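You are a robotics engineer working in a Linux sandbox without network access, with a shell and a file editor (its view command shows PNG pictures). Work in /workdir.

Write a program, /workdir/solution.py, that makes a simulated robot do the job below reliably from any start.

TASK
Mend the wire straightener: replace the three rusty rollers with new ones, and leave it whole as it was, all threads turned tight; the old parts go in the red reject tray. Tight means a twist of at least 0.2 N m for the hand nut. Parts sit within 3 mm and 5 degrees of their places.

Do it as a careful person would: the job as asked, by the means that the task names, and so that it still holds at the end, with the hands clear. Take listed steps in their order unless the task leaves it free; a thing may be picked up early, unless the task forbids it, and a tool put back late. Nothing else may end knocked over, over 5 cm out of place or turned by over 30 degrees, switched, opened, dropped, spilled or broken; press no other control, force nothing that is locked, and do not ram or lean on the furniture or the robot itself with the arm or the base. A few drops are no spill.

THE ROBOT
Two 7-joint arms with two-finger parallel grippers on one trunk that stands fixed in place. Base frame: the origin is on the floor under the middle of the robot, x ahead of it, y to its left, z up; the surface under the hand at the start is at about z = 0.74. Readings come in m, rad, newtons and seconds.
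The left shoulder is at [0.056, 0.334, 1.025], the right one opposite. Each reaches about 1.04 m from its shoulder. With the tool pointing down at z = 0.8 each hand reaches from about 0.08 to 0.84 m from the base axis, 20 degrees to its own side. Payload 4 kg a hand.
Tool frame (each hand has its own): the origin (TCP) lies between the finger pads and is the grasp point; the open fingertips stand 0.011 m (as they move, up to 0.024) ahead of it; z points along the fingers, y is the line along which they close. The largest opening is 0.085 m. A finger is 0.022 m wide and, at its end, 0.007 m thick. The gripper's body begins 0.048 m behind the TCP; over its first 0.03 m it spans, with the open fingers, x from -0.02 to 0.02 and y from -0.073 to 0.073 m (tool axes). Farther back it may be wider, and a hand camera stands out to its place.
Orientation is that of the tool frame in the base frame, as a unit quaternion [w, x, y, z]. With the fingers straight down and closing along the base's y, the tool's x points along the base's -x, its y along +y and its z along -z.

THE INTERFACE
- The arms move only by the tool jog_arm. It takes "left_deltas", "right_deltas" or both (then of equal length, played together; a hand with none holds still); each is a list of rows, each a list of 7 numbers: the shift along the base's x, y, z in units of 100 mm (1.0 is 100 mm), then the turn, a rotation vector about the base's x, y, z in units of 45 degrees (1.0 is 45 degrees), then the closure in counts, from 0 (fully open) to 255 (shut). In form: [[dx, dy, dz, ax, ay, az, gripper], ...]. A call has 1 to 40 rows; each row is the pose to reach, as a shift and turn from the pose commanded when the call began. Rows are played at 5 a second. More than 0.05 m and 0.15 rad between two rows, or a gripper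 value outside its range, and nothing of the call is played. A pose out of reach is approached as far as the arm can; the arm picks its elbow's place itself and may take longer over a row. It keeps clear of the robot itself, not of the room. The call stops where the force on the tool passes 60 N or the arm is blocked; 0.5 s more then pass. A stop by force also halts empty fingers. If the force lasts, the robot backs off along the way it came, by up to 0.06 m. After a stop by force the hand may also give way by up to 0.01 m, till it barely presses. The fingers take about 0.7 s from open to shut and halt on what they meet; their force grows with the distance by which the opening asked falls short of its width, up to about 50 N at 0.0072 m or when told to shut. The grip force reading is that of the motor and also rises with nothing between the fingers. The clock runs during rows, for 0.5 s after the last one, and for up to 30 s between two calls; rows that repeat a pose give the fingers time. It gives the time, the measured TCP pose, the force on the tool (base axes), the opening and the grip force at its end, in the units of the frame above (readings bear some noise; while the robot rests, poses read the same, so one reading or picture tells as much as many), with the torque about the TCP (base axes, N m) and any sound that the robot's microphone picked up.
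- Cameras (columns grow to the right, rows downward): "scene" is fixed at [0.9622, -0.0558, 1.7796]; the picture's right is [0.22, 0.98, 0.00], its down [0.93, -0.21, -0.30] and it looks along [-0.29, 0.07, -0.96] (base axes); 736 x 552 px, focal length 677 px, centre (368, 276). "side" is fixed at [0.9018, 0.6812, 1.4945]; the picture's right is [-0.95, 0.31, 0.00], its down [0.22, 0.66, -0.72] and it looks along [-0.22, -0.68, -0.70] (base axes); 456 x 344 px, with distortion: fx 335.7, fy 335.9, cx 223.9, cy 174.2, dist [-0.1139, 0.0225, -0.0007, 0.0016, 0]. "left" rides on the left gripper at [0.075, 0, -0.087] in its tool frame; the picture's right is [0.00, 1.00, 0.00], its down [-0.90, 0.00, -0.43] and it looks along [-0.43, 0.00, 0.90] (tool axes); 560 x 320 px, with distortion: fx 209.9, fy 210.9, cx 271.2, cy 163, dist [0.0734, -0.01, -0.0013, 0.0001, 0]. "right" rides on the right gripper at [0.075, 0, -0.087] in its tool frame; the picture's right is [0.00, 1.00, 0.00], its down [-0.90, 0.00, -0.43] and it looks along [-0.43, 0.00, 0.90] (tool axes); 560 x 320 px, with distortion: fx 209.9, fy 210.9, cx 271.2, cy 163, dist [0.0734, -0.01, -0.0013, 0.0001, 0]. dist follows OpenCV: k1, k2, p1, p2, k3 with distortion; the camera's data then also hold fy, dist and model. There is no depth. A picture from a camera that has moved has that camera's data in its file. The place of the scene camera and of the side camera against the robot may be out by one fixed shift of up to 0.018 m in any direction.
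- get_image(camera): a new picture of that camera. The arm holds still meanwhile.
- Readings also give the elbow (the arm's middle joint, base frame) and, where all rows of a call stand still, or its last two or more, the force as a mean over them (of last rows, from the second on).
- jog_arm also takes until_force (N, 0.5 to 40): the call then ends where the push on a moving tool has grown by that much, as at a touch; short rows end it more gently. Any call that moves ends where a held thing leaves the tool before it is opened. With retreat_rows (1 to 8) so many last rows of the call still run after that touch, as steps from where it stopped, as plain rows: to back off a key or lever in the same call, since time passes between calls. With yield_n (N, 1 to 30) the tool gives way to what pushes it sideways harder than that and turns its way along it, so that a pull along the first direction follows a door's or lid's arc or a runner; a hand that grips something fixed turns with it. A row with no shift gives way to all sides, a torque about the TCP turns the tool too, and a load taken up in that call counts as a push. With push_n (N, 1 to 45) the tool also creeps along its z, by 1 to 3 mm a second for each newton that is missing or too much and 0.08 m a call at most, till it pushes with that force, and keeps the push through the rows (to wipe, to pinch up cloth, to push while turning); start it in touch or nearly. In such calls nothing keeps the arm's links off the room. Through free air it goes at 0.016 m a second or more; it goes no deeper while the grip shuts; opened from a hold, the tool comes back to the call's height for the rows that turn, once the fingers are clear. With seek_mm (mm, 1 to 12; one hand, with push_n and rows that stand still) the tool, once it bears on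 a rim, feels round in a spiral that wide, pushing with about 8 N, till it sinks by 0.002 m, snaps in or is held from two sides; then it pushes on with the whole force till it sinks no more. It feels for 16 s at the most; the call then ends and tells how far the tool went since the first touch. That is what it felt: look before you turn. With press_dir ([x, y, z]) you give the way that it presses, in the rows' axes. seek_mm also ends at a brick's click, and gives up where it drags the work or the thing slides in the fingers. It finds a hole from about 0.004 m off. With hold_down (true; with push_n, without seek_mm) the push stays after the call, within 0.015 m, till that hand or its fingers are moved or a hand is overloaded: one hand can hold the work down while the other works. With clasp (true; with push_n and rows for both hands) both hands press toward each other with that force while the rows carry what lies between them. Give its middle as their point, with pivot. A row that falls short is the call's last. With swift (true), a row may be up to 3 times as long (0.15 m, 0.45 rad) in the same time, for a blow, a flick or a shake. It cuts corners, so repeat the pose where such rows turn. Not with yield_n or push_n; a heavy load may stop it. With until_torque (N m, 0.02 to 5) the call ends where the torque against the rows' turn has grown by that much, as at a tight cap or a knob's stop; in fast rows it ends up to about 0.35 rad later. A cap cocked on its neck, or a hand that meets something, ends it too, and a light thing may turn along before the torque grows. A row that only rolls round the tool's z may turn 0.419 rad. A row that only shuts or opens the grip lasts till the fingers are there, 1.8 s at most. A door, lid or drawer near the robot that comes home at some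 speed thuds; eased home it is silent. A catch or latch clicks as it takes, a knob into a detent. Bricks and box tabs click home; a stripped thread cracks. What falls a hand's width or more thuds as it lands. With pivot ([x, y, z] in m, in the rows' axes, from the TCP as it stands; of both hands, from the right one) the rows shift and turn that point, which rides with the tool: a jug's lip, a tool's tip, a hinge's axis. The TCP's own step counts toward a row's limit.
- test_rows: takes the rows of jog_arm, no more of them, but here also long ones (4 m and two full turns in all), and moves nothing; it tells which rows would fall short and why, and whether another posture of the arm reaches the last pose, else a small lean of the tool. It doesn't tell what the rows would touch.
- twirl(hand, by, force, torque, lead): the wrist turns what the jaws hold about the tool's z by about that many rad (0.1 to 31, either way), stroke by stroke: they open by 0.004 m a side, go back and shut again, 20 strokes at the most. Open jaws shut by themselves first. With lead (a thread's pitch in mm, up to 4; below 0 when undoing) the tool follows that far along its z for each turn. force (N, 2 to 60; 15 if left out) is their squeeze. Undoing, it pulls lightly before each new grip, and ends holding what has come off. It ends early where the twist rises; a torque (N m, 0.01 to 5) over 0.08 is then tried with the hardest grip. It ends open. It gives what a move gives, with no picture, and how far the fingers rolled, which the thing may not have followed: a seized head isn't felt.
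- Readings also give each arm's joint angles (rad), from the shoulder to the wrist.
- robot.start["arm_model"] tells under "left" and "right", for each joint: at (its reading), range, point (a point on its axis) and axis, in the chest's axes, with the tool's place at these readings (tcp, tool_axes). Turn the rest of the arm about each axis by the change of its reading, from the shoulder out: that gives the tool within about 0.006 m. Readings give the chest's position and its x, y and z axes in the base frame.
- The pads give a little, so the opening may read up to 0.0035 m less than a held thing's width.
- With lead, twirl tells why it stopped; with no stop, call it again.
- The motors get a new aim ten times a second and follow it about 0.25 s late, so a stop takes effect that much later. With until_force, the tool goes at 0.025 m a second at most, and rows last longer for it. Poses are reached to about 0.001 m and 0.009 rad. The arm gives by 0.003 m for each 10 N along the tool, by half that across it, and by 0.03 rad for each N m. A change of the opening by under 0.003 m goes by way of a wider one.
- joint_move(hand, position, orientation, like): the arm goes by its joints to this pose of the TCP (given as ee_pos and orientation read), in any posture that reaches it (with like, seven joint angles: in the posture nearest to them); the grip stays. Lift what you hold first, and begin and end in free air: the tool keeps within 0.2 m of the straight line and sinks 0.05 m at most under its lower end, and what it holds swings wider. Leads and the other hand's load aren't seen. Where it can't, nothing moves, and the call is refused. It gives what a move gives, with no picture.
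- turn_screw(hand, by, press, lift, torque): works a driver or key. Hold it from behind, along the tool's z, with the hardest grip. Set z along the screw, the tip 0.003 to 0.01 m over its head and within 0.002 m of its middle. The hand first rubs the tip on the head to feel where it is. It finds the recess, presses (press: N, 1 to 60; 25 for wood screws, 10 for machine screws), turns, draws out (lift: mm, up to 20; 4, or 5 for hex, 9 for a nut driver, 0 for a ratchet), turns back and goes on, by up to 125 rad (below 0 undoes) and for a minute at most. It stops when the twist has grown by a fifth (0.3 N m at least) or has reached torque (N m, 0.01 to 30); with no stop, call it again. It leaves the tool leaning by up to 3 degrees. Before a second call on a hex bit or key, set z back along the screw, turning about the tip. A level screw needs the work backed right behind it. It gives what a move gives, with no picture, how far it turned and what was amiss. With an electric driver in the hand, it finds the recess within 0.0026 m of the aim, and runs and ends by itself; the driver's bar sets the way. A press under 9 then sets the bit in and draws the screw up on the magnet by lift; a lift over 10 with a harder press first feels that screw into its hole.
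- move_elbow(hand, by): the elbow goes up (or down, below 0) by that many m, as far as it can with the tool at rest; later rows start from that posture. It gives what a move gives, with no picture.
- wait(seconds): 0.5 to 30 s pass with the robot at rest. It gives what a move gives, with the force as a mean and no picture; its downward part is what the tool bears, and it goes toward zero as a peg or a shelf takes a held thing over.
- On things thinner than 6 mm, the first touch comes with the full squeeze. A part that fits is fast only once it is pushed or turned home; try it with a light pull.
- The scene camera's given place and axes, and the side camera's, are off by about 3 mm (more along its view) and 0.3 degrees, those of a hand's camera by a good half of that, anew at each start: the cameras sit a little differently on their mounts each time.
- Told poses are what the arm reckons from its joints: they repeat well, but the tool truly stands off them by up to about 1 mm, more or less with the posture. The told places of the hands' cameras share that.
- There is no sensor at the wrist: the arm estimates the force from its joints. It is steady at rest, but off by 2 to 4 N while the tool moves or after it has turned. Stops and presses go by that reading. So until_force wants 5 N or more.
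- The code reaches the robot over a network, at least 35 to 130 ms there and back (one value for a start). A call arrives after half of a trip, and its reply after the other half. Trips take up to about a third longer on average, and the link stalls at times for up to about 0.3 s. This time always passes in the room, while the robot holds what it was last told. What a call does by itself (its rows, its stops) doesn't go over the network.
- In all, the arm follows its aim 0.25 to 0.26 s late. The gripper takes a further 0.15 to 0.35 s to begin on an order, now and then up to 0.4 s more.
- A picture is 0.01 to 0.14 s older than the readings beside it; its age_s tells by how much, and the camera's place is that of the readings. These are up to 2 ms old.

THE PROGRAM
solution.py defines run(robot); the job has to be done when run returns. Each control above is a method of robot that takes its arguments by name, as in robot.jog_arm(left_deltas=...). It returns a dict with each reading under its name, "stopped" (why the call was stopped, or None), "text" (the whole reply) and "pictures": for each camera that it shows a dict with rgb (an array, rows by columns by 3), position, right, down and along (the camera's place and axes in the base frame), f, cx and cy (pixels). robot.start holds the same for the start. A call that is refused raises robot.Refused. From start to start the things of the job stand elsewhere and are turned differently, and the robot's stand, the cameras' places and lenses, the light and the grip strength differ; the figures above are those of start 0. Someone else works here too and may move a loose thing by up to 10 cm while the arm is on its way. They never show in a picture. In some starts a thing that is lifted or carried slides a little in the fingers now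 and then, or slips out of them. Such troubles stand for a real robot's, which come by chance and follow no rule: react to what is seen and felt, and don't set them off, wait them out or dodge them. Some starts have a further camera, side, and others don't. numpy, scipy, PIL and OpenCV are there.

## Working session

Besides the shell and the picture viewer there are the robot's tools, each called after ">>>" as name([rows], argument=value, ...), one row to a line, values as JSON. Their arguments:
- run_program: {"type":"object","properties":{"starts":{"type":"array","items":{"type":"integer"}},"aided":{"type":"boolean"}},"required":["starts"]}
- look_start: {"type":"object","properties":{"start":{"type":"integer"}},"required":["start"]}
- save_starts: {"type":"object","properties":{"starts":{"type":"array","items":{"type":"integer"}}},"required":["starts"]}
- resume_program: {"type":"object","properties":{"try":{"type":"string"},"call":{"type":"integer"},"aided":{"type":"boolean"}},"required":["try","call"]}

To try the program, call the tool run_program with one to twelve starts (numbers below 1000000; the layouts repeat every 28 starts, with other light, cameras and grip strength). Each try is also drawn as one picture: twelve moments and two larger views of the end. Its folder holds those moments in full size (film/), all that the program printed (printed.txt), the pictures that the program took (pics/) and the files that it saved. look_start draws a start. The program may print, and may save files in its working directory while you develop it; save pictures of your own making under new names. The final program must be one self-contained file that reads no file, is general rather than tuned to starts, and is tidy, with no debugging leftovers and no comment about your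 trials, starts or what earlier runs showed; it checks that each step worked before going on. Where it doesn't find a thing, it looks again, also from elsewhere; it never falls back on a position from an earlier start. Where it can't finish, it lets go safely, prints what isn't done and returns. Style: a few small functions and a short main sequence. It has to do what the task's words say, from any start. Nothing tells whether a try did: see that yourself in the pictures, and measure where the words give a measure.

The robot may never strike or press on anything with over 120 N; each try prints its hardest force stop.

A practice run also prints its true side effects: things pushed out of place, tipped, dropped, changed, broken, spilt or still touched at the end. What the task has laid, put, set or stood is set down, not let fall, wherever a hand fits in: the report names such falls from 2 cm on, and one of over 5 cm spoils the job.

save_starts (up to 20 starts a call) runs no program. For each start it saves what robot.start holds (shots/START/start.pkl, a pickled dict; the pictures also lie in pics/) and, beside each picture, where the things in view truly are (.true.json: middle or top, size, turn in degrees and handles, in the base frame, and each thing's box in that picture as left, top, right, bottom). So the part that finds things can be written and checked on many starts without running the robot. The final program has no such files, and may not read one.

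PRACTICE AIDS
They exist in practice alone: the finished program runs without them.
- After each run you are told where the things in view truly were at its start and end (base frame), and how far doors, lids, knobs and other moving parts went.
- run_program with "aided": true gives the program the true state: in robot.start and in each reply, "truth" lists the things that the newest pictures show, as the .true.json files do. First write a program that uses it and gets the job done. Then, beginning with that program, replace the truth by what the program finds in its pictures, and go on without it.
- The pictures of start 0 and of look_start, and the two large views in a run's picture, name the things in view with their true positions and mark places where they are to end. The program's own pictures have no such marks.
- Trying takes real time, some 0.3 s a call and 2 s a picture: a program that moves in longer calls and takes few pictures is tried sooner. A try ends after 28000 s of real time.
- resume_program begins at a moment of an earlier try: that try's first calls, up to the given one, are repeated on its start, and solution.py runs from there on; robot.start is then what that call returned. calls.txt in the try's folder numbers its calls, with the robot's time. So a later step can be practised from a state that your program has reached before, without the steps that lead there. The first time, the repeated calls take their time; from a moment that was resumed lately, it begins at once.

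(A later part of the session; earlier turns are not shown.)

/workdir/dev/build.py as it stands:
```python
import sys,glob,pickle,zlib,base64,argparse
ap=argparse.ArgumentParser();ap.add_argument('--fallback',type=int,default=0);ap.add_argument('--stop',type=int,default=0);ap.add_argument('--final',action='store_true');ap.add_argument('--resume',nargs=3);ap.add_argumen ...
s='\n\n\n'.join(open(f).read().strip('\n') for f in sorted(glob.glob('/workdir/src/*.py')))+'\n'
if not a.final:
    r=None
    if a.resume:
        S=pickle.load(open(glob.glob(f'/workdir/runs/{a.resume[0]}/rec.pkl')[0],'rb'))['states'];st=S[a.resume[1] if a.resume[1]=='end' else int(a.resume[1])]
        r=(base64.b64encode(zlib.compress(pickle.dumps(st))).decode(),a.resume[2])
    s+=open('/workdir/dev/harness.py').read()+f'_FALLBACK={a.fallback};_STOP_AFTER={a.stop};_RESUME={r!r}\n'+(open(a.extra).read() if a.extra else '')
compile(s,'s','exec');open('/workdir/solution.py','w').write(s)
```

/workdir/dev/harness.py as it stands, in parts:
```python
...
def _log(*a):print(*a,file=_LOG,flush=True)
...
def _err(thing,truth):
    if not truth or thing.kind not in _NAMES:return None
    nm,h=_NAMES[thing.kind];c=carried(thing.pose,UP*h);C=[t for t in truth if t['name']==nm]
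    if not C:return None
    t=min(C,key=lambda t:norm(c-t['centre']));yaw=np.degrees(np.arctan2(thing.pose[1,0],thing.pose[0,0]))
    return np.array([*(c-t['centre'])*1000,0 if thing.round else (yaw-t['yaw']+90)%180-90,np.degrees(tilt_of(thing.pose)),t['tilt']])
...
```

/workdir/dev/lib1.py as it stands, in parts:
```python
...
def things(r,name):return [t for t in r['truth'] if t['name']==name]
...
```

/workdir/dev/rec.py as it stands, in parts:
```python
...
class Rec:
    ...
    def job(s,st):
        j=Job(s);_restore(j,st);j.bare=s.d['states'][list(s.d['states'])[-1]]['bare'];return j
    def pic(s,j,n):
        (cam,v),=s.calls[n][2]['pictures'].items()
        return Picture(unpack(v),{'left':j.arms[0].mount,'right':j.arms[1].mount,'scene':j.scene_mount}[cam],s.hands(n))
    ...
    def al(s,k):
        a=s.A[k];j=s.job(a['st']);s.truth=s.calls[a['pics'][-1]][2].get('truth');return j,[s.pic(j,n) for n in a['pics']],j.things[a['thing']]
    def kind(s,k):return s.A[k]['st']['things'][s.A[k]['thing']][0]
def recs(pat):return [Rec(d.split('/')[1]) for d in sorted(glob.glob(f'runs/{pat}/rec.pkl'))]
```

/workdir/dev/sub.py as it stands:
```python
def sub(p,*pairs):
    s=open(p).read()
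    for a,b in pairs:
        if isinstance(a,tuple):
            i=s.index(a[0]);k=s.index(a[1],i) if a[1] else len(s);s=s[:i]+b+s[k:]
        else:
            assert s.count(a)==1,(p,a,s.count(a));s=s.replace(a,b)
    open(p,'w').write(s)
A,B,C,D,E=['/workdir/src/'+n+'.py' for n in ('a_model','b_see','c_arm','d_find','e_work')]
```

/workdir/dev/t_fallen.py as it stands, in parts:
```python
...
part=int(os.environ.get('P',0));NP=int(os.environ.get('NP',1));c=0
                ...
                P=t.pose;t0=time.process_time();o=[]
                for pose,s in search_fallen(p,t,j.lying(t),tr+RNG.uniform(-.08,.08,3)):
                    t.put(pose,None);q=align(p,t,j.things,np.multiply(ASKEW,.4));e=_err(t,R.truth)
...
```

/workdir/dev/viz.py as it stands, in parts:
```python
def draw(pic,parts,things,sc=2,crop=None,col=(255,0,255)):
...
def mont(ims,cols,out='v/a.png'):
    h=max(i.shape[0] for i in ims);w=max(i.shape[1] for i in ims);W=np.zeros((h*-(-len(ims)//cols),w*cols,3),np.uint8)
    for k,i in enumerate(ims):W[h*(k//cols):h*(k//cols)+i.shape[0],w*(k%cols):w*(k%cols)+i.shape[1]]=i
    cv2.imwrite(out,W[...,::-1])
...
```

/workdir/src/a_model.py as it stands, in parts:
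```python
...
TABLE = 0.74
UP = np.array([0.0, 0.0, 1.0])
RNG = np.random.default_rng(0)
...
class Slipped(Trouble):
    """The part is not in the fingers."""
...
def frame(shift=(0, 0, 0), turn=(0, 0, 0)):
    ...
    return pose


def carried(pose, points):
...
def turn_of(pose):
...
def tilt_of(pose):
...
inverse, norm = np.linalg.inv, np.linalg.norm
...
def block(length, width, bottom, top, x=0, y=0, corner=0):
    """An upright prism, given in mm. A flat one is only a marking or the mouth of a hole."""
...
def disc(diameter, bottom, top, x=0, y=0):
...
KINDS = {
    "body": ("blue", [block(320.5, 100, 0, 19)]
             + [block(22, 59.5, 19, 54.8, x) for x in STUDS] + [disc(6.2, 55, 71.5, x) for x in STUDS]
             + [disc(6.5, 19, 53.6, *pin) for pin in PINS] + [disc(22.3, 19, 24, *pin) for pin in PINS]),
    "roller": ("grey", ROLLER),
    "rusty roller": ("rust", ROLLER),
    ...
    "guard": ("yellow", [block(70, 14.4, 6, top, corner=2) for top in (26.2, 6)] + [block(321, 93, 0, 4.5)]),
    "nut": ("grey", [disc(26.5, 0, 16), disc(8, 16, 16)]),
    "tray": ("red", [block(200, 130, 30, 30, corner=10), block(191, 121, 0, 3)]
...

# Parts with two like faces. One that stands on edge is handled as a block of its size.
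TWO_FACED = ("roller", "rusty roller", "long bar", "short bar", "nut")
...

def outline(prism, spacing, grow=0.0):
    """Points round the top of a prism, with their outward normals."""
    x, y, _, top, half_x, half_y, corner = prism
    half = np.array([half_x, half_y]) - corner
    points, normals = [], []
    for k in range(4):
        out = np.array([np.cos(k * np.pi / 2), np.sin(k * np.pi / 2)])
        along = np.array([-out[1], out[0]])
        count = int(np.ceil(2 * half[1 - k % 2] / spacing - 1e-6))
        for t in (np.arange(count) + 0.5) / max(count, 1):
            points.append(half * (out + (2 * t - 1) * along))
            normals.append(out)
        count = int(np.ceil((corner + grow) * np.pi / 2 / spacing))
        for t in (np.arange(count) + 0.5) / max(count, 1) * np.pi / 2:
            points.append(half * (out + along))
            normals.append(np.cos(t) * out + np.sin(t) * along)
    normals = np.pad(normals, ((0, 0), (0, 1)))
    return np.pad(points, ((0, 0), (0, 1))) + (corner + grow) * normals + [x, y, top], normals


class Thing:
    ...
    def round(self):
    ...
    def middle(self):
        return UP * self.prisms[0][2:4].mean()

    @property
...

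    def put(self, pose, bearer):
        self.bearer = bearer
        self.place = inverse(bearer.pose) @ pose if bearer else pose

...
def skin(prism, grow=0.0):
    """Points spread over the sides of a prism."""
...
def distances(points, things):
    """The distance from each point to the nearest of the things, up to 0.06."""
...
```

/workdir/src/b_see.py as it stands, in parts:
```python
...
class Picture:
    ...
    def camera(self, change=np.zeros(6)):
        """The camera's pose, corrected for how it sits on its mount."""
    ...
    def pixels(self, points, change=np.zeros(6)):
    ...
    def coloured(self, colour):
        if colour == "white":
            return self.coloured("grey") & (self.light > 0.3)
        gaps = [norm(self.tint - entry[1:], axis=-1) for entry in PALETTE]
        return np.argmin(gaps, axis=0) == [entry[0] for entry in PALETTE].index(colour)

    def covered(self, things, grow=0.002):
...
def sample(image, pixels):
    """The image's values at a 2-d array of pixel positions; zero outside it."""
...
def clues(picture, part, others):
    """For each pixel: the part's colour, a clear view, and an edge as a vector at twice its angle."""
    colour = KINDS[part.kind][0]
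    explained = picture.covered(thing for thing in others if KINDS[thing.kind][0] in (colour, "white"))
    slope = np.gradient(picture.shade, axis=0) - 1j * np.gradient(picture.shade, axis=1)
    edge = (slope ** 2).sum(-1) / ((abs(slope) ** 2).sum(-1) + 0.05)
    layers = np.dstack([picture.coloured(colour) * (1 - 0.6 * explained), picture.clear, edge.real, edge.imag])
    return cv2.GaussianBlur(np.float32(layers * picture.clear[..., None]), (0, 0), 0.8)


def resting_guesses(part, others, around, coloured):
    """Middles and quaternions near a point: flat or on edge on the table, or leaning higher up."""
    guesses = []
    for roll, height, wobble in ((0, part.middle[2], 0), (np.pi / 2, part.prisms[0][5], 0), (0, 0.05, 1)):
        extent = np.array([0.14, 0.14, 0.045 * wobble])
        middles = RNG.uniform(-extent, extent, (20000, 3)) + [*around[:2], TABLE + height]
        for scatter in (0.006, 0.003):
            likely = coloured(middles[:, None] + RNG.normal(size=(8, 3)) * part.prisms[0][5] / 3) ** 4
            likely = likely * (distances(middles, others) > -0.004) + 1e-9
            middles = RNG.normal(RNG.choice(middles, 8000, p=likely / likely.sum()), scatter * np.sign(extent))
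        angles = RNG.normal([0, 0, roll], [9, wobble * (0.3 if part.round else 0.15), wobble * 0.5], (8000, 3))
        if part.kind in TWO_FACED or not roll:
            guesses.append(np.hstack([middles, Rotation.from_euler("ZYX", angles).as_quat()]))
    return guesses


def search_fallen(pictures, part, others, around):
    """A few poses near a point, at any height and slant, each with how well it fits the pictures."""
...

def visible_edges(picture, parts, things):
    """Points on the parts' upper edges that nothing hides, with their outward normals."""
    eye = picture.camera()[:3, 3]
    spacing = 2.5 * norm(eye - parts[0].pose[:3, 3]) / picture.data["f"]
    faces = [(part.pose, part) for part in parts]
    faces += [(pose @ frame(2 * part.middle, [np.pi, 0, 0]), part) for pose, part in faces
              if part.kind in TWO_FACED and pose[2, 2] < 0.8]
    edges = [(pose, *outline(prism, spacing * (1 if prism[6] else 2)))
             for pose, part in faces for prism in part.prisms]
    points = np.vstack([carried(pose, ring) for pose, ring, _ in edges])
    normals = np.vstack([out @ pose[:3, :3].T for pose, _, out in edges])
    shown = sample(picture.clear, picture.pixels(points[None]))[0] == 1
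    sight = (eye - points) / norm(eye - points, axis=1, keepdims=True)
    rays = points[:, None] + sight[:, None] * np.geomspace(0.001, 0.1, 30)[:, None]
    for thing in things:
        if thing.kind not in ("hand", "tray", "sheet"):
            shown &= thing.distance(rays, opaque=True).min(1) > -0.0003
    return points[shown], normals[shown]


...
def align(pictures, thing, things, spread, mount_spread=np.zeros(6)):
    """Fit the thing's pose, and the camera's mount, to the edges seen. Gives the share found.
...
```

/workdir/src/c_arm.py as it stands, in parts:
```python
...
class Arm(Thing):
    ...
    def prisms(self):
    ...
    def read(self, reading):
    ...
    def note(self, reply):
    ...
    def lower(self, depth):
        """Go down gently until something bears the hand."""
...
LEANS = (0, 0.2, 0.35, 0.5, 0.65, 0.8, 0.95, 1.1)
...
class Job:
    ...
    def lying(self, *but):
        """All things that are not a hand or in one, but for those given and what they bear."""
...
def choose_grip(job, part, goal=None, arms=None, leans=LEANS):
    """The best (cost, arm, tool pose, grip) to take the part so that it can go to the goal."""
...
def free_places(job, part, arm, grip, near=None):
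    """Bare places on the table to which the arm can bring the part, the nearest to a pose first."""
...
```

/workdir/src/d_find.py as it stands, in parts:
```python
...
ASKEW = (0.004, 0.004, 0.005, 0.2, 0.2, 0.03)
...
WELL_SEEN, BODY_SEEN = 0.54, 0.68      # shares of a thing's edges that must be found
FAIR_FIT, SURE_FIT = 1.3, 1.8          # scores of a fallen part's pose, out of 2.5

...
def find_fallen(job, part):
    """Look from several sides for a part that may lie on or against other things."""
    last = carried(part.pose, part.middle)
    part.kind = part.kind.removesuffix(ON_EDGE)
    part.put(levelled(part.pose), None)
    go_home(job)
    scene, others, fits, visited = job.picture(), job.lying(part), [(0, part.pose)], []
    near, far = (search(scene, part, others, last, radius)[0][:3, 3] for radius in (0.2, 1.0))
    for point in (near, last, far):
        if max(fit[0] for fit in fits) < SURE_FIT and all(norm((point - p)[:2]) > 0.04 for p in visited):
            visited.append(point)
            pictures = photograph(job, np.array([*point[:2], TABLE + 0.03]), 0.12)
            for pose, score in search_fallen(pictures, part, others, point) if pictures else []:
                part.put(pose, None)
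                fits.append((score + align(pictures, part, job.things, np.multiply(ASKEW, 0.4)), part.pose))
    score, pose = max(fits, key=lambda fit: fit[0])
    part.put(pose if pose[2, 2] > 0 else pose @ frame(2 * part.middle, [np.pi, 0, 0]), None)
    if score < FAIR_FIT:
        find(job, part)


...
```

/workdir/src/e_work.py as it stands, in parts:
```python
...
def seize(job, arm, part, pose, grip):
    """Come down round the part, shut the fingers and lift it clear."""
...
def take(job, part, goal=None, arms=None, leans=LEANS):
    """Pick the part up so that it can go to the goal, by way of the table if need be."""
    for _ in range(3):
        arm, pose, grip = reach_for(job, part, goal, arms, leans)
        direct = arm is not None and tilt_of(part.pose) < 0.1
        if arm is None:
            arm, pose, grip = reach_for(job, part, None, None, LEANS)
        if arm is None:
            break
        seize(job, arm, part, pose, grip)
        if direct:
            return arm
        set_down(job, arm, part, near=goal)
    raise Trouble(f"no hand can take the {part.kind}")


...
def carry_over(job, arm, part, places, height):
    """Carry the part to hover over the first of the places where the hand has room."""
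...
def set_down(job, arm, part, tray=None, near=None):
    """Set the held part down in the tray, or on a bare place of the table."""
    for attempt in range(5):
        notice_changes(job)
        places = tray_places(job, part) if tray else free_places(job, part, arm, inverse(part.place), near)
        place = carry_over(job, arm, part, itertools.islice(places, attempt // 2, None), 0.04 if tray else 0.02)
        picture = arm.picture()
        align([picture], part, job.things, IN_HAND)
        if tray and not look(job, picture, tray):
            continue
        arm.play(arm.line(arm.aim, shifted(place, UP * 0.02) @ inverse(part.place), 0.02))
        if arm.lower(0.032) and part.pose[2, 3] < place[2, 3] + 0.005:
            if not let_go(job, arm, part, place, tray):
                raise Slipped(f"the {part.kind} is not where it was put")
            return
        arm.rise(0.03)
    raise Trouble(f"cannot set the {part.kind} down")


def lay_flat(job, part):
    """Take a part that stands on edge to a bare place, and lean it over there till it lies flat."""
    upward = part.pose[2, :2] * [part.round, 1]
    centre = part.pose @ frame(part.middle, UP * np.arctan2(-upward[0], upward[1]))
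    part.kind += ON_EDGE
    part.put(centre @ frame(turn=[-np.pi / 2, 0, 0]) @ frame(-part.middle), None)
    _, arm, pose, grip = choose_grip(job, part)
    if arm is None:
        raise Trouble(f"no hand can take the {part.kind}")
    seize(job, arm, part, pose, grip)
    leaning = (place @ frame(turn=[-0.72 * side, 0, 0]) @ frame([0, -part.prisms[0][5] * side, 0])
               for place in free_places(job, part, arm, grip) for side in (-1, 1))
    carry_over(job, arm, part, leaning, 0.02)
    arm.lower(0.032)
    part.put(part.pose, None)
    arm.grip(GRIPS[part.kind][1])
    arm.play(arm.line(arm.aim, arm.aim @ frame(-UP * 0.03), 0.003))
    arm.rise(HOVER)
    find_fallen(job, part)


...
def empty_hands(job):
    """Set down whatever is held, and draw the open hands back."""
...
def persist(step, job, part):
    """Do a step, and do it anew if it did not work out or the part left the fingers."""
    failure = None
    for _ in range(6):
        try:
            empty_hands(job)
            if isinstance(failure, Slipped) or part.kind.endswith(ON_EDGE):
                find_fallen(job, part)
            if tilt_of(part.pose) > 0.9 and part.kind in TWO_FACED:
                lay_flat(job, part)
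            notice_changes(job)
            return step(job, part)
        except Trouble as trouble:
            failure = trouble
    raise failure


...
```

View /workdir/v/a.png

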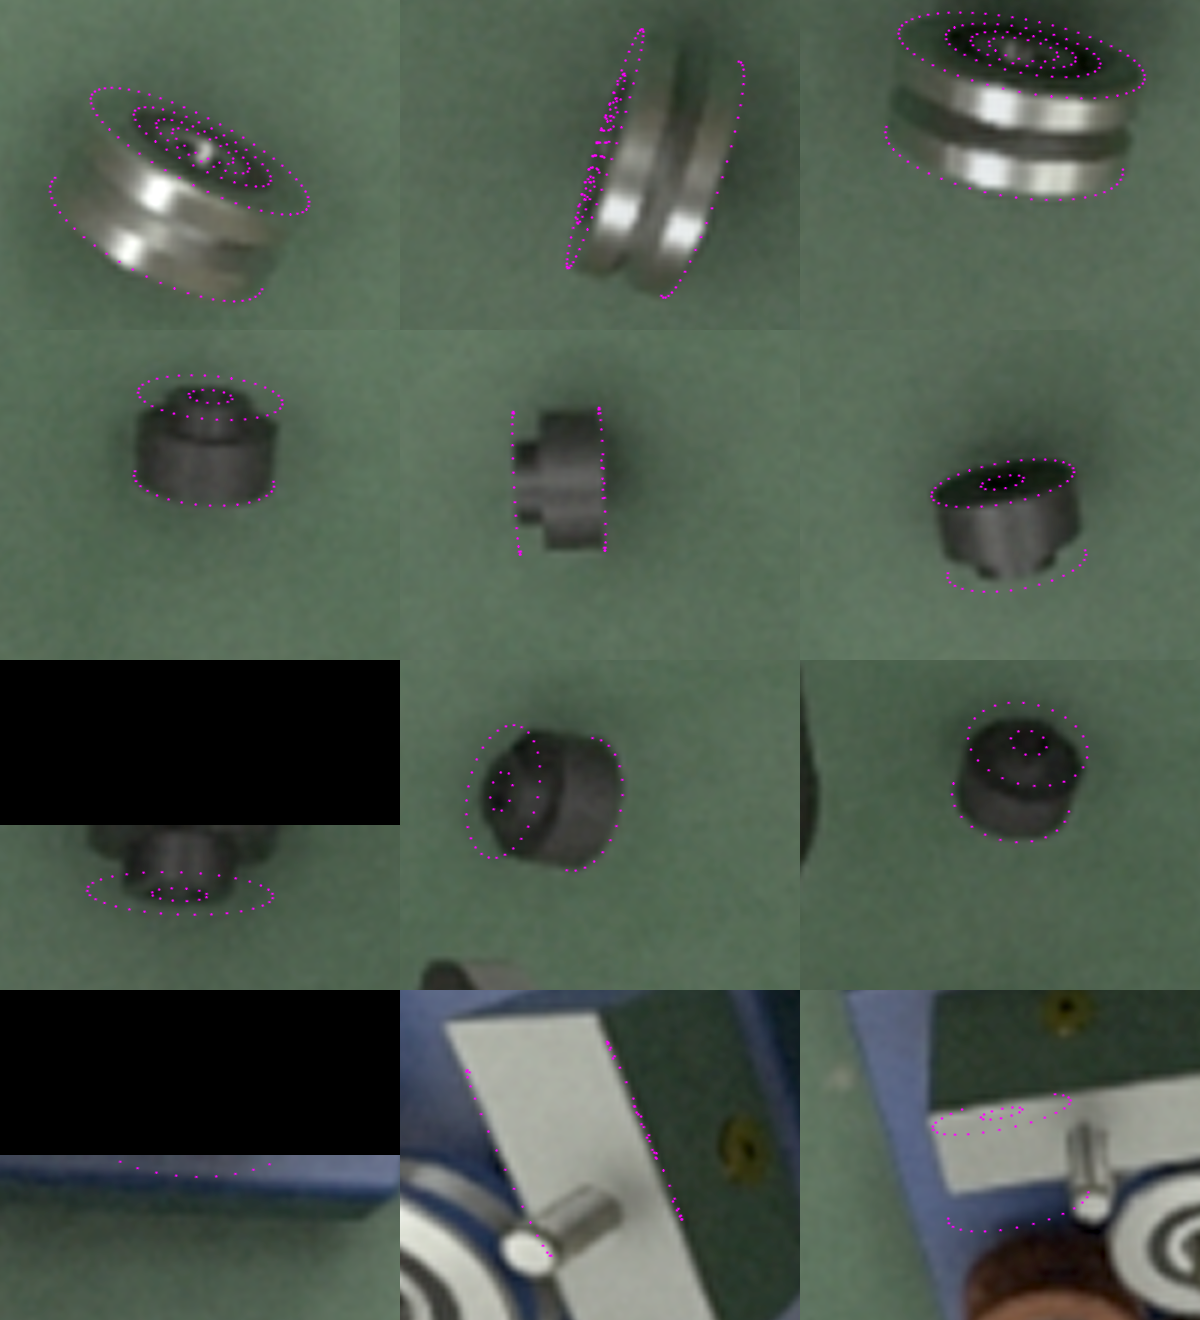

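```bash
cd /workdir && cat > /tmp/t.py <<'E'
exec(open('dev/rec.py').read())
ring=outline(disc(18,16,16),.003)[0];rr=outline(disc(36,18,18),.003)[0]
for R in recs('00[89]*')+recs('011*'):
    n,p_,r_,sn=[],[],[],[]
    for k,a in enumerate(R.A):
        if R.kind(k)=='nut' and a['q']>.8:
            j,p,t=R.al(k);n+=[np.median(sample(x.light,x.pixels(carried(a['pose'],ring[None])))) for x in p]
        if R.kind(k)=='roller' and a['q']>.8:
            j,p,t=R.al(k);r_+=[np.median(sample(x.light,x.pixels(carried(a['pose'],rr[None])))) for x in p]
    for c,st in list(R.d['states'].items())[2:8:2]:
        if c=='end':continue
        j=R.job(st)
        if R.calls[c][0]=='get_image' and 'scene' in R.calls[c][2]['pictures']:
            x=R.pic(j,c);sn+=[np.median(sample(x.light,x.pixels(carried(t.pose,ring[None])))) for t in j.nuts]
    print(R.name,'nut',np.sort(n),'scene',np.array(sn),'roller',np.percentile(r_,[0,25,50,100]) if r_ else '')
R=Rec('009_start14')
for k in (29,30,35):
    j,p,t=R.al(k);print([round(float(np.median(sample(x.light,x.pixels(carried(j.nuts[1].pose,ring[None]))))),2) for x in p])
E
python3 /tmp/t.py
```

```text
008_start1 nut [-0.77 -0.24] scene [] roller [0.18 0.64 1.16 1.32]
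008_start27 nut [-1.24 -0.6 ] scene [] roller 
008_start8 nut [-0.59 -0.48 -0.27 -0.27 -0.17 -0.15 -0.  ] scene [] roller [0.32 0.35 0.37 1.01]
008_start9 nut [-0.51 -0.34] scene [] roller 
009_start1 nut [-0.29 -0.04] scene [] roller [0.15 0.15 0.16 0.51]
009_start14 nut [-0.63 -0.28 -0.27 -0.  ] scene [-0.31 -0.33 -0.33 -0.37] roller [0.17 0.21 0.25 0.34]
009_start27 nut [-1.29 -0.73 -0.63 -0.55 -0.51 -0.43 -0.37 -0.07] scene [-0.34 -0.92 -0.41 -0.25 -0.33 -0.2 ] roller [-0.12  0.88  1.13  1.25]
009_start9 nut [-0.67 -0.61 -0.43 -0.41 -0.36 -0.32 -0.32 -0.29 -0.26 -0.11 -0.1 ] scene [-0.22  0.54 -0.24 -0.25 -0.24 -0.23] roller [-0.38  0.35  0.76  1.28]
011_start14 nut [-0.37 -0.2 ] scene [] roller [0.06 0.21 0.8  0.91]
[0.0, -0.46, -0.62]
[0.04, -0.24, -0.25]
[0.02, -0.22, -0.27]
```

```bash
cd /workdir && cat > /tmp/e.py <<'E'
exec(open('dev/sub.py').read())
sub(A,('''"nut": ("grey", [disc(26.5, 0, 16), disc(8, 16, 16)]),''','''"nut": ("dark", [disc(26.5, 5, 16), disc(8, 16, 16), disc(15.5, 0, 5)]),'''),
(('# Parts with two like faces','def outline('),'''# A part that stands on edge is handled as a block of its size.
TWO_FACED = ("roller", "rusty roller", "long bar", "short bar")
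ON_EDGE = " on edge"
KINDS.update({kind + ON_EDGE: (colour, [block(2000 * first[4], 1000 * first[3], 0, 2000 * first[5])])
              for kind, (colour, (first, *_)) in KINDS.items() if kind in (*TWO_FACED, "nut")})


'''),
('''        return UP * self.prisms[0][2:4].mean()
''','''        return UP * self.prisms[0][3] / 2

    @property
    def underside(self):
        """The lower edges, and the markings as they repeat below, as flat prisms."""
        heights = [p[2] if p[3] > p[2] else self.prisms[0][3] - p[2] for p in self.prisms]
        return [np.r_[p[:2], height, height, p[4:]] for p, height in zip(self.prisms, heights)]
'''),
('''    def put(self, pose, bearer):''','''    def flip(self):
        self.put(self.pose @ frame(2 * self.middle, [np.pi, 0, 0]), self.bearer)

    def put(self, pose, bearer):'''))
sub(B,('''        if colour == "white":
            return self.coloured("grey") & (self.light > 0.3)
''','''        if colour in ("white", "dark"):
            return self.coloured("grey") & ((self.light > 0.3) == (colour == "white"))
'''),
(('''    faces = [(part.pose, part)''','''    points = np.vstack([carried(pose, ring)'''),'''    edges = [(part.pose, *outline(prism, spacing * (1 if prism[6] else 2))) for part in parts
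             for prism in part.prisms + (part.underside if part.pose[2, 2] < 0.8 else [])]
'''),
('''    explained = picture.covered(thing for thing in others if KINDS[thing.kind][0] in (colour, "white"))
''','''    alike = (colour, "white", "yellow") if colour in ("grey", "brass") else (colour, "white")
    explained = picture.covered(thing for thing in others if KINDS[thing.kind][0] in alike)
'''),
(('def resting_guesses','def visible_edges'),'''class Fallen:
    """Searches pictures for a part at any height and slant. A guess is its middle and three angles."""

    def __init__(self, pictures, part, others):
        self.part, self.others = part, others
        self.views = [(picture, clues(picture, part, others)) for picture in pictures]
        solids = [p for p in part.prisms if p[3] > p[2] and p[5] < 0.03]
        self.hull = RNG.permutation(np.vstack([skin(p, -0.002) for p in solids]) - part.middle)[:40] * [1, 1, 0.8]
        rims = []
        for face in (part.prisms, part.underside):
            for prism in face:
                ring, out = outline(prism, min(prism[5], 0.02) / 2)
                rims.append(np.stack([ring - part.middle, np.cross(UP, out), out * (prism is face[0])], 1))
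        self.edges, self.tangents, self.sides = RNG.permutation(np.vstack(rims))[:120].swapaxes(0, 1)

    def coloured(self, points):
        seen, known, *_ = sum(sample(layers, picture.pixels(points)).mean(1) for picture, layers in self.views).T
        return seen / np.maximum(known, 1.5)

    def score(self, guesses):
        axes, middles = Rotation.from_euler("ZYX", guesses[:, 3:]).inv().as_matrix(), guesses[:, None, :3]
        body, points = self.hull @ axes + middles, self.edges @ axes + middles
        found = expected = 0
        for picture, layers in self.views:
            eye = (axes * (picture.camera()[:3, 3] - middles)).sum(-1)
            shown = (eye[:, 2:] * self.edges[:, 2] > 0) | (eye @ self.sides.T > 0)
            pixels = picture.pixels(points)
            angle = 2 * np.angle((picture.pixels(points + 1e-4 * self.tangents @ axes) - pixels) @ [1, 1j])
            _, known, cos, sin = np.moveaxis(sample(layers, pixels), -1, 0)
            found += (shown * (cos * np.cos(angle) + sin * np.sin(angle))).sum(1) / shown.sum(1)
            expected += (shown * known).sum(1) / shown.sum(1)
        sunk = (distances(body[:, :16], self.others) < 0) | (body[:, :16, 2] < TABLE)
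        return 0.5 * self.coloured(body) + found / np.maximum(expected, 2.2) - sunk.mean(1)

    def best(self, around, roll, height, leaning):
        """The best pose near a point, and its score, resting on the table or leaning higher up."""
        free = np.array([1, 1, leaning, 1, leaning, leaning])
        middles = RNG.uniform(-1, 1, (20000, 3)) * [0.14, 0.14, 0.045 * leaning] + [*around[:2], TABLE + height]
        for scatter in (0.006, 0.003):
            likely = self.coloured(middles[:, None] + RNG.normal(size=(8, 3)) * self.part.prisms[0][5] / 3) ** 4
            likely = likely * (distances(middles, self.others) > -0.004) + 1e-9
            middles = RNG.normal(RNG.choice(middles, 8000, p=likely / likely.sum()), scatter * free[:3])
        steps = free * np.r_[0.003, 0.003, 0.003, 0.004 / self.part.prisms[0][[4, 4, 5]]]
        guesses = np.hstack([middles, RNG.normal([0, 0, roll], [9, 3 * steps[4], 2 * steps[5]], (8000, 3))])
        for scatter in 0.8 ** np.arange(10):
            guesses = guesses[np.argsort(-self.score(guesses))[:int(4 + 120 * scatter ** 2)]]
            trials = RNG.normal(guesses, scatter * steps, (16, *guesses.shape))
            trials[0] = guesses
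            scores = self.score(trials.reshape(-1, 6)).reshape(16, -1)
            guesses = trials[scores.argmax(0), np.arange(len(guesses))]
        middle, angles = guesses[scores.max(0).argmax()].reshape(2, 3)
        pose = frame(middle, Rotation.from_euler("ZYX", angles).as_rotvec()) @ frame(-self.part.middle)
        return pose, scores.max() - 0.1 * leaning

    def poses(self, around):
        flat, on_edge = self.part.middle[2], self.part.prisms[0][5]
        rests = [(0, flat, False), (0, 0.05, True)]
        rests += [(np.pi / 2, on_edge, False)] * (self.part.kind != "guard")
        rests += [(np.pi, flat, False), (np.pi, 0.05, True)] * (self.part.kind == "nut")
        return [self.best(around, *rest) for rest in rests]


'''))
sub(D,('search_fallen(pictures, part, others, point) if pictures','Fallen(pictures, part, others).poses(point) if pictures'),
('''    part.put(pose if pose[2, 2] > 0 else pose @ frame(2 * part.middle, [np.pi, 0, 0]), None)
''','''    part.put(pose, None)
    if pose[2, 2] < 0 and part.kind in TWO_FACED:
        part.flip()
'''))
sub(E,(('def lay_flat(','''    arm.lower(0.032)
    part.put(part.pose, None)'''),'''def quarter_turns(part):
    """Recast an upturned part as an upright thing to grip. Gives the poses in which to let it go."""
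    if part.pose[2, 2] < -0.6:
        part.flip()
        return [frame(UP * (part.prisms[0][5] + 0.002), [0, np.pi / 2, 0]) @ frame(-part.middle)]
    sides, upward = (1, -1) if part.kind in TWO_FACED else (1,), part.pose[2, :2] * [part.round, 1]
    centre = part.pose @ frame(part.middle, UP * np.arctan2(-upward[0], upward[1]))
    part.kind += ON_EDGE
    part.put(centre @ frame(turn=[-np.pi / 2, 0, 0]) @ frame(-part.middle), None)
    return [frame(turn=[-0.75 * side, 0, 0]) @ frame([0, -part.prisms[0][5] * side, 0]) for side in sides]


def turn_over(job, part):
    """On a bare place, stand an upside-down part on edge, or lean one on edge till it lies flat."""
    rests = quarter_turns(part)
    _, arm, pose, grip = choose_grip(job, part, leans=[0.8] if part.round else LEANS)
    if arm is None:
        raise Slipped(f"no hand can turn the {part.kind} over")
    seize(job, arm, part, pose, grip)
    places = free_places(job, part, arm, grip)
    carry_over(job, arm, part, (place @ rest for place in places for rest in rests), 0.02)
'''),
('''            if tilt_of(part.pose) > 0.9 and part.kind in TWO_FACED:
                lay_flat(job, part)
''','''            for _ in range(3):
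                if part.pose[2, 2] < 0.6 and part is not job.guard:
                    turn_over(job, part)
'''))
s=open('dev/t_fallen.py').read().replace('search_fallen(p,t,j.lying(t),tr','Fallen(p,t,j.lying(t)).poses(tr').replace("e[4]))","np.degrees(np.arccos(t.pose[2,2]))))").replace('t%2.0f','t%3.0f');open('dev/t_fallen.py','w').write(s)
E
python3 /tmp/e.py
export OMP_NUM_THREADS=1; NP=2 P=0 python3 dev/t_fallen.py '009*' '01[01]*' > /tmp/f0 2>&1 & NP=2 P=1 python3 dev/t_fallen.py '009*' '01[01]*' > /tmp/f1 2>&1; wait; cat /tmp/f0 /tmp/f1 | sort -k3,5 | sed 's/_start/_/; s/0\././g; s/  */ /g'
```

```text
011_14 1 long bar tilt 0 | s1.17 q.83 d62.4 t 1 | s1.05 q.83 d62.4 t 2 | s.85 q.51 d6.7 t101 cpu 4
011_14 10 long bar tilt 0 | s1.01 q.92 d .6 t 0 | s.69 q.47 d16.3 t 3 | s.75 q.50 d 2.1 t 91 cpu 3
011_14 16 long bar tilt 0 | s1.03 q.91 d .6 t 0 | s.68 q.55 d12.7 t 5 | s.72 q.54 d 7.7 t101 cpu 4
011_14 25 long bar tilt 0 | s.77 q.67 d1.1 t 1 | s.74 q.76 d 4.6 t 2 | s.68 q.55 d 6.9 t101 cpu 3
011_14 34 long bar tilt 0 | s1.06 q.91 d .8 t 0 | s.73 q.58 d1.7 t 6 | s.66 q.54 d 6.4 t101 cpu 4
011_14 4 long bar tilt 0 | s1.19 q.86 d62.2 t 1 | s1.10 q.85 d62.2 t 2 | s.93 q.57 d51.3 t 79 cpu 4
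011_14 43 long bar tilt 0 | s.72 q.62 d62.0 t 1 | s.63 q.61 d1.5 t 4 | s.66 q.54 d 7.2 t 80 cpu 3
011_14 52 long bar tilt 0 | s.98 q.91 d .6 t 0 | s.61 q.56 d21.0 t 2 | s.64 q.54 d 7.4 t101 cpu 4
009_14 29 nut tilt 0 | s1.08 q.88 d .2 t 1 | s.97 q.87 d .2 t 1 | s.73 q.59 d 4.3 t 83 | s.82 q.63 d 4.1 t177 | s.85 q.84 d 1.8 t 4 cpu 5
009_14 30 nut tilt 0 | s1.12 q.80 d .6 t 0 | s1.02 q.80 d .6 t 4 | s.66 q.48 d 6.8 t 91 | s.86 q.60 d 4.1 t179 | s.82 q.59 d137.0 t158 cpu 6
009_14 31 nut tilt 0 | s1.11 q.80 d .8 t 1 | s1.01 q.80 d 1.1 t 3 | s.66 q.48 d 5.7 t 84 | s.86 q.56 d 4.7 t179 | s.98 q.79 d 1.5 t 6 cpu 6
009_14 33 nut tilt 0 | s1.16 q.83 d .5 t 1 | s1.05 q.83 d .6 t 1 | s.64 q.51 d 5.4 t 86 | s.83 q.58 d 4.8 t179 | s.73 q.58 d 4.8 t179 cpu 6
009_14 36 nut tilt 0 | s1.12 q.82 d .7 t 1 | s1.02 q.81 d .7 t 3 | s.68 q.51 d 6.6 t 93 | s.86 q.59 d 4.7 t180 | s.85 q.59 d137.2 t162 cpu 6
009_14 37 nut tilt 0 | s1.12 q.83 d .6 t 1 | s1.02 q.82 d .6 t 2 | s.68 q.48 d 6.4 t 92 | s.87 q.60 d 4.0 t178 | s1.01 q.82 d .6 t 6 cpu 6
009_14 38 nut tilt 0 | s1.13 q.81 d .7 t 2 | s1.02 q.80 d .4 t 2 | s.67 q.51 d 6.1 t 90 | s.86 q.59 d 4.0 t178 | s1.01 q.79 d 1.0 t 6 cpu 6
010_14 0 nut tilt 0 | s1.12 q.79 d 1.2 t 1 | s1.03 q.80 d 1.3 t 2 | s.67 q.48 d 6.7 t 93 | s.86 q.57 d 5.6 t178 | s1.03 q.78 d 1.4 t 3 cpu 6
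010_14 3 nut tilt 0 | s1.14 q.84 d .7 t 1 | s1.04 q.83 d 1.1 t 4 | s.68 q.51 d 5.2 t 85 | s.86 q.55 d 4.4 t177 | s1.03 q.83 d 1.3 t 6 cpu 6
011_14 1 nut tilt 0 | s1.00 q.86 d 2.1 t 1 | s.90 q.86 d 1.9 t 2 | s.68 q.62 d 5.0 t 86 | s.79 q.63 d 5.1 t179 | s.70 q.55 d 3.6 t151 cpu 5
011_14 4 nut tilt 0 | s.98 q.86 d 1.6 t 1 | s.88 q.86 d 1.7 t 1 | s.69 q.65 d 5.0 t 87 | s.77 q.63 d 5.4 t180 | s.84 q.84 d 2.3 t 4 cpu 5
011_14 10 nut tilt 90 | s.70 q.61 d 5.8 t 1 | s.83 q.52 d116.1 t 61 | s.80 q.82 d 1.7 t 91 | s.62 q.51 d 4.5 t177 | s.86 q.57 d128.7 t136 cpu 6
011_14 16 nut tilt 90 | s.69 q.61 d 6.3 t 1 | s.86 q.58 d116.5 t 58 | s.81 q.82 d 1.4 t 91 | s.61 q.49 d 2.3 t176 | s.86 q.57 d129.2 t132 cpu 5
011_14 19 nut tilt 90 | s.73 q.54 d 8.4 t 9 | s.79 q.67 d 6.4 t 51 | s.78 q.72 d 4.8 t 90 | s.64 q.58 d 5.3 t170 | s.78 q.66 d 5.5 t 54 cpu 5
011_14 25 nut tilt 90 | s.68 q.59 d 6.1 t 2 | s.86 q.62 d116.3 t 60 | s.80 q.82 d 1.7 t 91 | s.61 q.51 d 3.4 t174 | s.83 q.59 d122.6 t143 cpu 5
011_14 28 nut tilt 90 | s.72 q.57 d 8.1 t 9 | s.78 q.72 d 7.8 t 41 | s.78 q.78 d 4.8 t 89 | s.63 q.57 d 5.8 t170 | s.75 q.61 d 3.2 t 41 cpu 5
011_14 34 nut tilt 90 | s.67 q.62 d 5.3 t 1 | s.85 q.60 d122.0 t 36 | s.81 q.81 d 2.1 t 90 | s.58 q.51 d 2.8 t169 | s.81 q.58 d122.1 t144 cpu 4
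011_14 37 nut tilt 90 | s.75 q.58 d 3.6 t 12 | s.78 q.60 d 3.3 t 43 | s.76 q.79 d 1.6 t 89 | s.64 q.55 d 5.8 t168 | s.77 q.64 d 2.5 t 42 cpu 5
011_14 43 nut tilt 90 | s.68 q.59 d 6.4 t 3 | s.87 q.55 d129.6 t147 | s.81 q.80 d 1.7 t 90 | s.62 q.47 d 2.8 t178 | s.91 q.52 d126.8 t148 cpu 4
011_14 46 nut tilt 90 | s.71 q.58 d 7.7 t 12 | s.77 q.73 d 7.0 t 46 | s.76 q.71 d 4.7 t 90 | s.63 q.60 d 5.2 t171 | s.75 q.57 d 3.0 t 49 cpu 5
011_14 52 nut tilt 90 | s.68 q.62 d 5.3 t 1 | s.83 q.52 d116.8 t 57 | s.82 q.83 d 1.4 t 91 | s.60 q.51 d 4.4 t176 | s.82 q.51 d12.3 t 21 cpu 5
011_14 55 nut tilt 90 | s.73 q.57 d 2.2 t 13 | s.78 q.72 d 6.9 t 49 | s.82 q.76 d 4.7 t 90 | s.63 q.45 d 6.7 t174 | s.78 q.71 d 6.8 t 51 cpu 5
009_27 55 roller tilt 0 | s.40 q.82 d 1.3 t 1 | s1.17 q.82 d 1.3 t 1 | s.51 q.48 d1.5 t 88 cpu 4
011_14 10 roller tilt 0 | s1.13 q.84 d .6 t 1 | s1.03 q.84 d .6 t 1 | s.74 q.54 d12.9 t 91 cpu 3
011_14 16 roller tilt 0 | s1.14 q.85 d .8 t 1 | s1.04 q.84 d .6 t 1 | s.73 q.54 d14.0 t 79 cpu 3
011_14 19 roller tilt 0 | s1.24 q.91 d 1.5 t 1 | s1.14 q.91 d 1.5 t 1 | s.83 q.45 d14.4 t 81 cpu 4
011_14 25 roller tilt 0 | s1.15 q.82 d .6 t 1 | s1.04 q.82 d .6 t 1 | s.76 q.55 d13.1 t 90 cpu 3
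011_14 28 roller tilt 0 | s1.24 q.91 d 1.4 t 1 | s1.13 q.91 d 1.4 t 1 | s.80 q.43 d14.2 t 83 cpu 3
011_14 34 roller tilt 0 | s1.14 q.82 d .6 t 1 | s1.03 q.81 d .6 t 1 | s.74 q.56 d12.8 t 90 cpu 3
011_14 37 roller tilt 0 | s1.23 q.90 d 1.5 t 1 | s1.13 q.90 d 1.5 t 1 | s.81 q.46 d15.5 t 90 cpu 3
011_14 4 roller tilt 0 | s1.30 q.89 d .8 t 1 | s1.20 q.89 d .9 t 1 | s.70 q.42 d12.8 t 88 cpu 3
011_14 43 roller tilt 0 | s1.14 q.82 d 1.0 t 1 | s1.04 q.82 d 1.1 t 1 | s.74 q.53 d14.2 t 79 cpu 3
011_14 46 roller tilt 0 | s1.23 q.90 d 1.6 t 1 | s1.13 q.90 d 1.5 t 1 | s.81 q.45 d14.6 t 92 cpu 3
011_14 52 roller tilt 0 | s1.16 q.83 d .7 t 1 | s1.05 q.83 d .7 t 1 | s.77 q.50 d14.8 t 93 cpu 3
011_14 55 roller tilt 0 | s1.24 q.91 d 1.4 t 1 | s1.14 q.91 d 1.4 t 1 | s.81 q.50 d14.0 t 90 cpu 3
011_14 1 roller tilt 90 | s.29 q.48 d14.9 t 2 | s.56 q.70 d 1.2 t 89 | s.65 q.69 d 1.2 t 89 cpu 3
009_14 29 short bar tilt 90 | s.58 q.39 d 7.8 t 6 | s.88 q.58 d 7.4 t 72 | s.88 q.68 d17.1 t 93 cpu 4
009_14 30 short bar tilt 90 | s.71 q.36 d 5.5 t 7 | s1.05 q.61 d 4.3 t 89 | s1.15 q.70 d 2.2 t 92 cpu 4
009_14 31 short bar tilt 90 | s.70 q.39 d 4.8 t 2 | s1.04 q.70 d 2.6 t 92 | s1.13 q.71 d 2.1 t 92 cpu 4
009_14 33 short bar tilt 90 | s.59 q.42 d 4.7 t 15 | s.85 q.70 d 1.2 t 89 | s1.02 q.70 d 1.0 t 91 cpu 4
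009_14 36 short bar tilt 90 | s.76 q.42 d 6.0 t 4 | s1.05 q.64 d 4.5 t 92 | s1.11 q.69 d 3.1 t 93 cpu 4
009_14 37 short bar tilt 90 | s.70 q.43 d 3.1 t 4 | s.98 q.69 d 3.5 t 92 | s1.12 q.73 d 1.1 t 92 cpu 4
009_14 38 short bar tilt 90 | s.71 q.34 d 3.7 t 3 | s1.00 q.65 d 2.8 t 89 | s1.09 q.67 d 4.5 t 89 cpu 4
009_27 55 short bar tilt 0 | s.24 q.41 d71.3 t 3 | s.14 q.37 d76.3 t 60 | s.18 q.40 d36.0 t 91 cpu 4
010_14 0 short bar tilt 90 | s.69 q.34 d 5.5 t 2 | s1.02 q.67 d 2.7 t 88 | s1.11 q.69 d 2.3 t 88 cpu 4
010_14 3 short bar tilt 90 | s.68 q.40 d 3.6 t 7 | s1.00 q.68 d 8.4 t 91 | s1.12 q.68 d 9.4 t 89 cpu 4
010_14 6 short bar tilt 0 | s1.37 q.90 d 1.0 t 0 | s1.27 q.90 d 1.0 t 1 | s.86 q.54 d 2.8 t100 cpu 4
```

```bash
cd /workdir && cat > /tmp/e.py <<'E'
exec(open('dev/sub.py').read())
sub(B,('scores.max() - 0.1 * leaning','scores.max() - 0.2 * leaning'),
('''        return 0.5 * self.coloured(body) + found / np.maximum(expected, 2.2) - sunk.mean(1)
''','''        colour = 0.5 * self.coloured(body) - 0.3 * self.coloured(self.past_ends @ axes + middles)
        return colour + found / np.maximum(expected, 2.2) - sunk.mean(1)
'''),
('''        rims = []
''','''        self.past_ends = np.outer([-1, 1], [part.prisms[0][4] + 0.014, 0, 0])
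        rims = []
'''))
sub(D,('FAIR_FIT, SURE_FIT = 1.3, 1.8 ','FAIR_FIT, SURE_FIT = 1.2, 1.7 '))
E
python3 /tmp/e.py; cat > /tmp/t.py <<'E'
exec(open('dev/rec.py').read())
for name,k,ti in [('011_start14',13,15),('011_start14',22,15),('011_start14',1,13),('011_start14',4,13),('011_start14',1,18),('009_start9',9,15),('009_start27',9,15),('009_start27',9,16),('009_start9',9,17)]:
    R=Rec(name);j,p,_=R.al(k);t=j.things[ti];o=[];P=t.pose
    for pose,s in Fallen(p,t,j.lying(t)).poses(P[:3,3]+RNG.uniform(-.05,.05,3)):
        t.put(pose,None);q=align(p,t,j.things,np.multiply(ASKEW,.4));e=_err(t,R.truth)
        o.append('s%.2f q%.2f d%4.1f y%.1f t%2.0f'%(s,q,norm(e[:3]),e[3],e[4]))
    print(name,k,t.kind,*o,sep=' | ',flush=True)
E
python3 /tmp/t.py
cat > /tmp/code.py <<'E'
for a in job.arms: a.note(job.robot.start); a.aim=a.pose
T[16].kind='nut';T[16].put(frame([.56,-.33,.76]),None);empty_hands(job);find_fallen(job,T[16]);persist(lambda j,p:0,job,T[16]);persist(lay_aside,job,T[16])
find_fallen(job,T[14]);persist(lay_aside,job,T[14])
part=T[16];_log('== STEP set upside down');part.flip();turn_over(job,part);part.flip();turn_over(job,part)
persist(lay_aside,job,part)
E
python3 dev/build.py --resume 011_start14 end "$(cat /tmp/code.py)"; tail -1 runs/011_start14/calls.txt
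```

```text
011_start14 | 13 | guard | s0.22 q0.33 d19.7 y27.3 t 2 | s0.11 q0.43 d19.4 y27.0 t23
011_start14 | 22 | guard | s0.25 q0.37 d16.0 y27.6 t 5 | s0.12 q0.43 d25.9 y20.0 t32
011_start14 | 1 | long bar | s1.25 q0.90 d 1.2 y0.2 t 1 | s0.76 q0.83 d62.3 y0.3 t 2 | s0.87 q0.60 d 1.8 y0.3 t78
011_start14 | 4 | long bar | s1.24 q0.90 d 1.0 y0.3 t 1 | s0.88 q0.86 d62.2 y0.2 t 1 | s0.76 q0.56 d46.7 y0.3 t80
011_start14 | 1 | roller | s0.30 q0.45 d19.5 y0.0 t 4 | s0.45 q0.69 d 1.3 y0.0 t89 | s0.65 q0.70 d 1.2 y0.0 t89
009_start9 | 9 | guard | s0.38 q0.28 d95.9 y0.4 t 6 | s0.94 q0.45 d 6.7 y-1.1 t 5
009_start27 | 9 | guard | s0.30 q0.25 d96.1 y-1.6 t 4 | s1.04 q0.49 d 7.0 y0.2 t 6
009_start27 | 9 | nut | s0.95 q0.87 d179.4 y0.0 t 1 | s0.90 q0.84 d 1.6 y0.0 t 1 | s0.80 q0.52 d183.5 y0.0 t86 | s0.88 q0.58 d184.3 y0.0 t 2 | s0.84 q0.85 d 1.7 y0.0 t 1
009_start9 | 9 | nut | s0.43 q0.00 d65.8 y0.0 t 0 | s0.73 q0.59 d212.3 y0.0 t41 | s0.45 q0.00 d62.9 y0.0 t90 | s0.46 q0.00 d66.2 y0.0 t 0 | s0.77 q0.63 d212.6 y0.0 t42
457 967.4 s jog_arm
```

```bash
cd /workdir && cat > /tmp/t.py <<'E'
exec(open('dev/rec.py').read())
ims=[]
for name,k,ti in [('011_start14',13,15),('009_start27',9,15)]:
    R=Rec(name);j,p,_=R.al(k);t=j.things[ti];o=[];P=t.pose
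    ims+=[draw(x,[t],j.things,3,(620,330)) for x in p]
    F=Fallen(p,t,j.lying(t));print(F.score(np.array([[*carried(P,t.middle),turn_of(P)[2],0,0]]*2)),align(p,t,j.things,np.multiply(ASKEW,.4)))
    pose,s=max(F.poses(P[:3,3]),key=lambda x:x[1]);t.put(pose,None);print(s,_err(t,R.truth))
    ims+=[draw(x,[t],j.things,3,(620,330)) for x in p]
mont(ims,3)
E
python3 /tmp/t.py
```

```text
[0.11 0.11] 0.6130431607291221
0.21711441431964157 [17.12  9.04  0.5  27.53  0.    0.  ]
[1.13 1.13] 0.5903791331797489
1.006306083389936 [-0.02 -1.8   3.84  0.47  3.33  0.  ]
```

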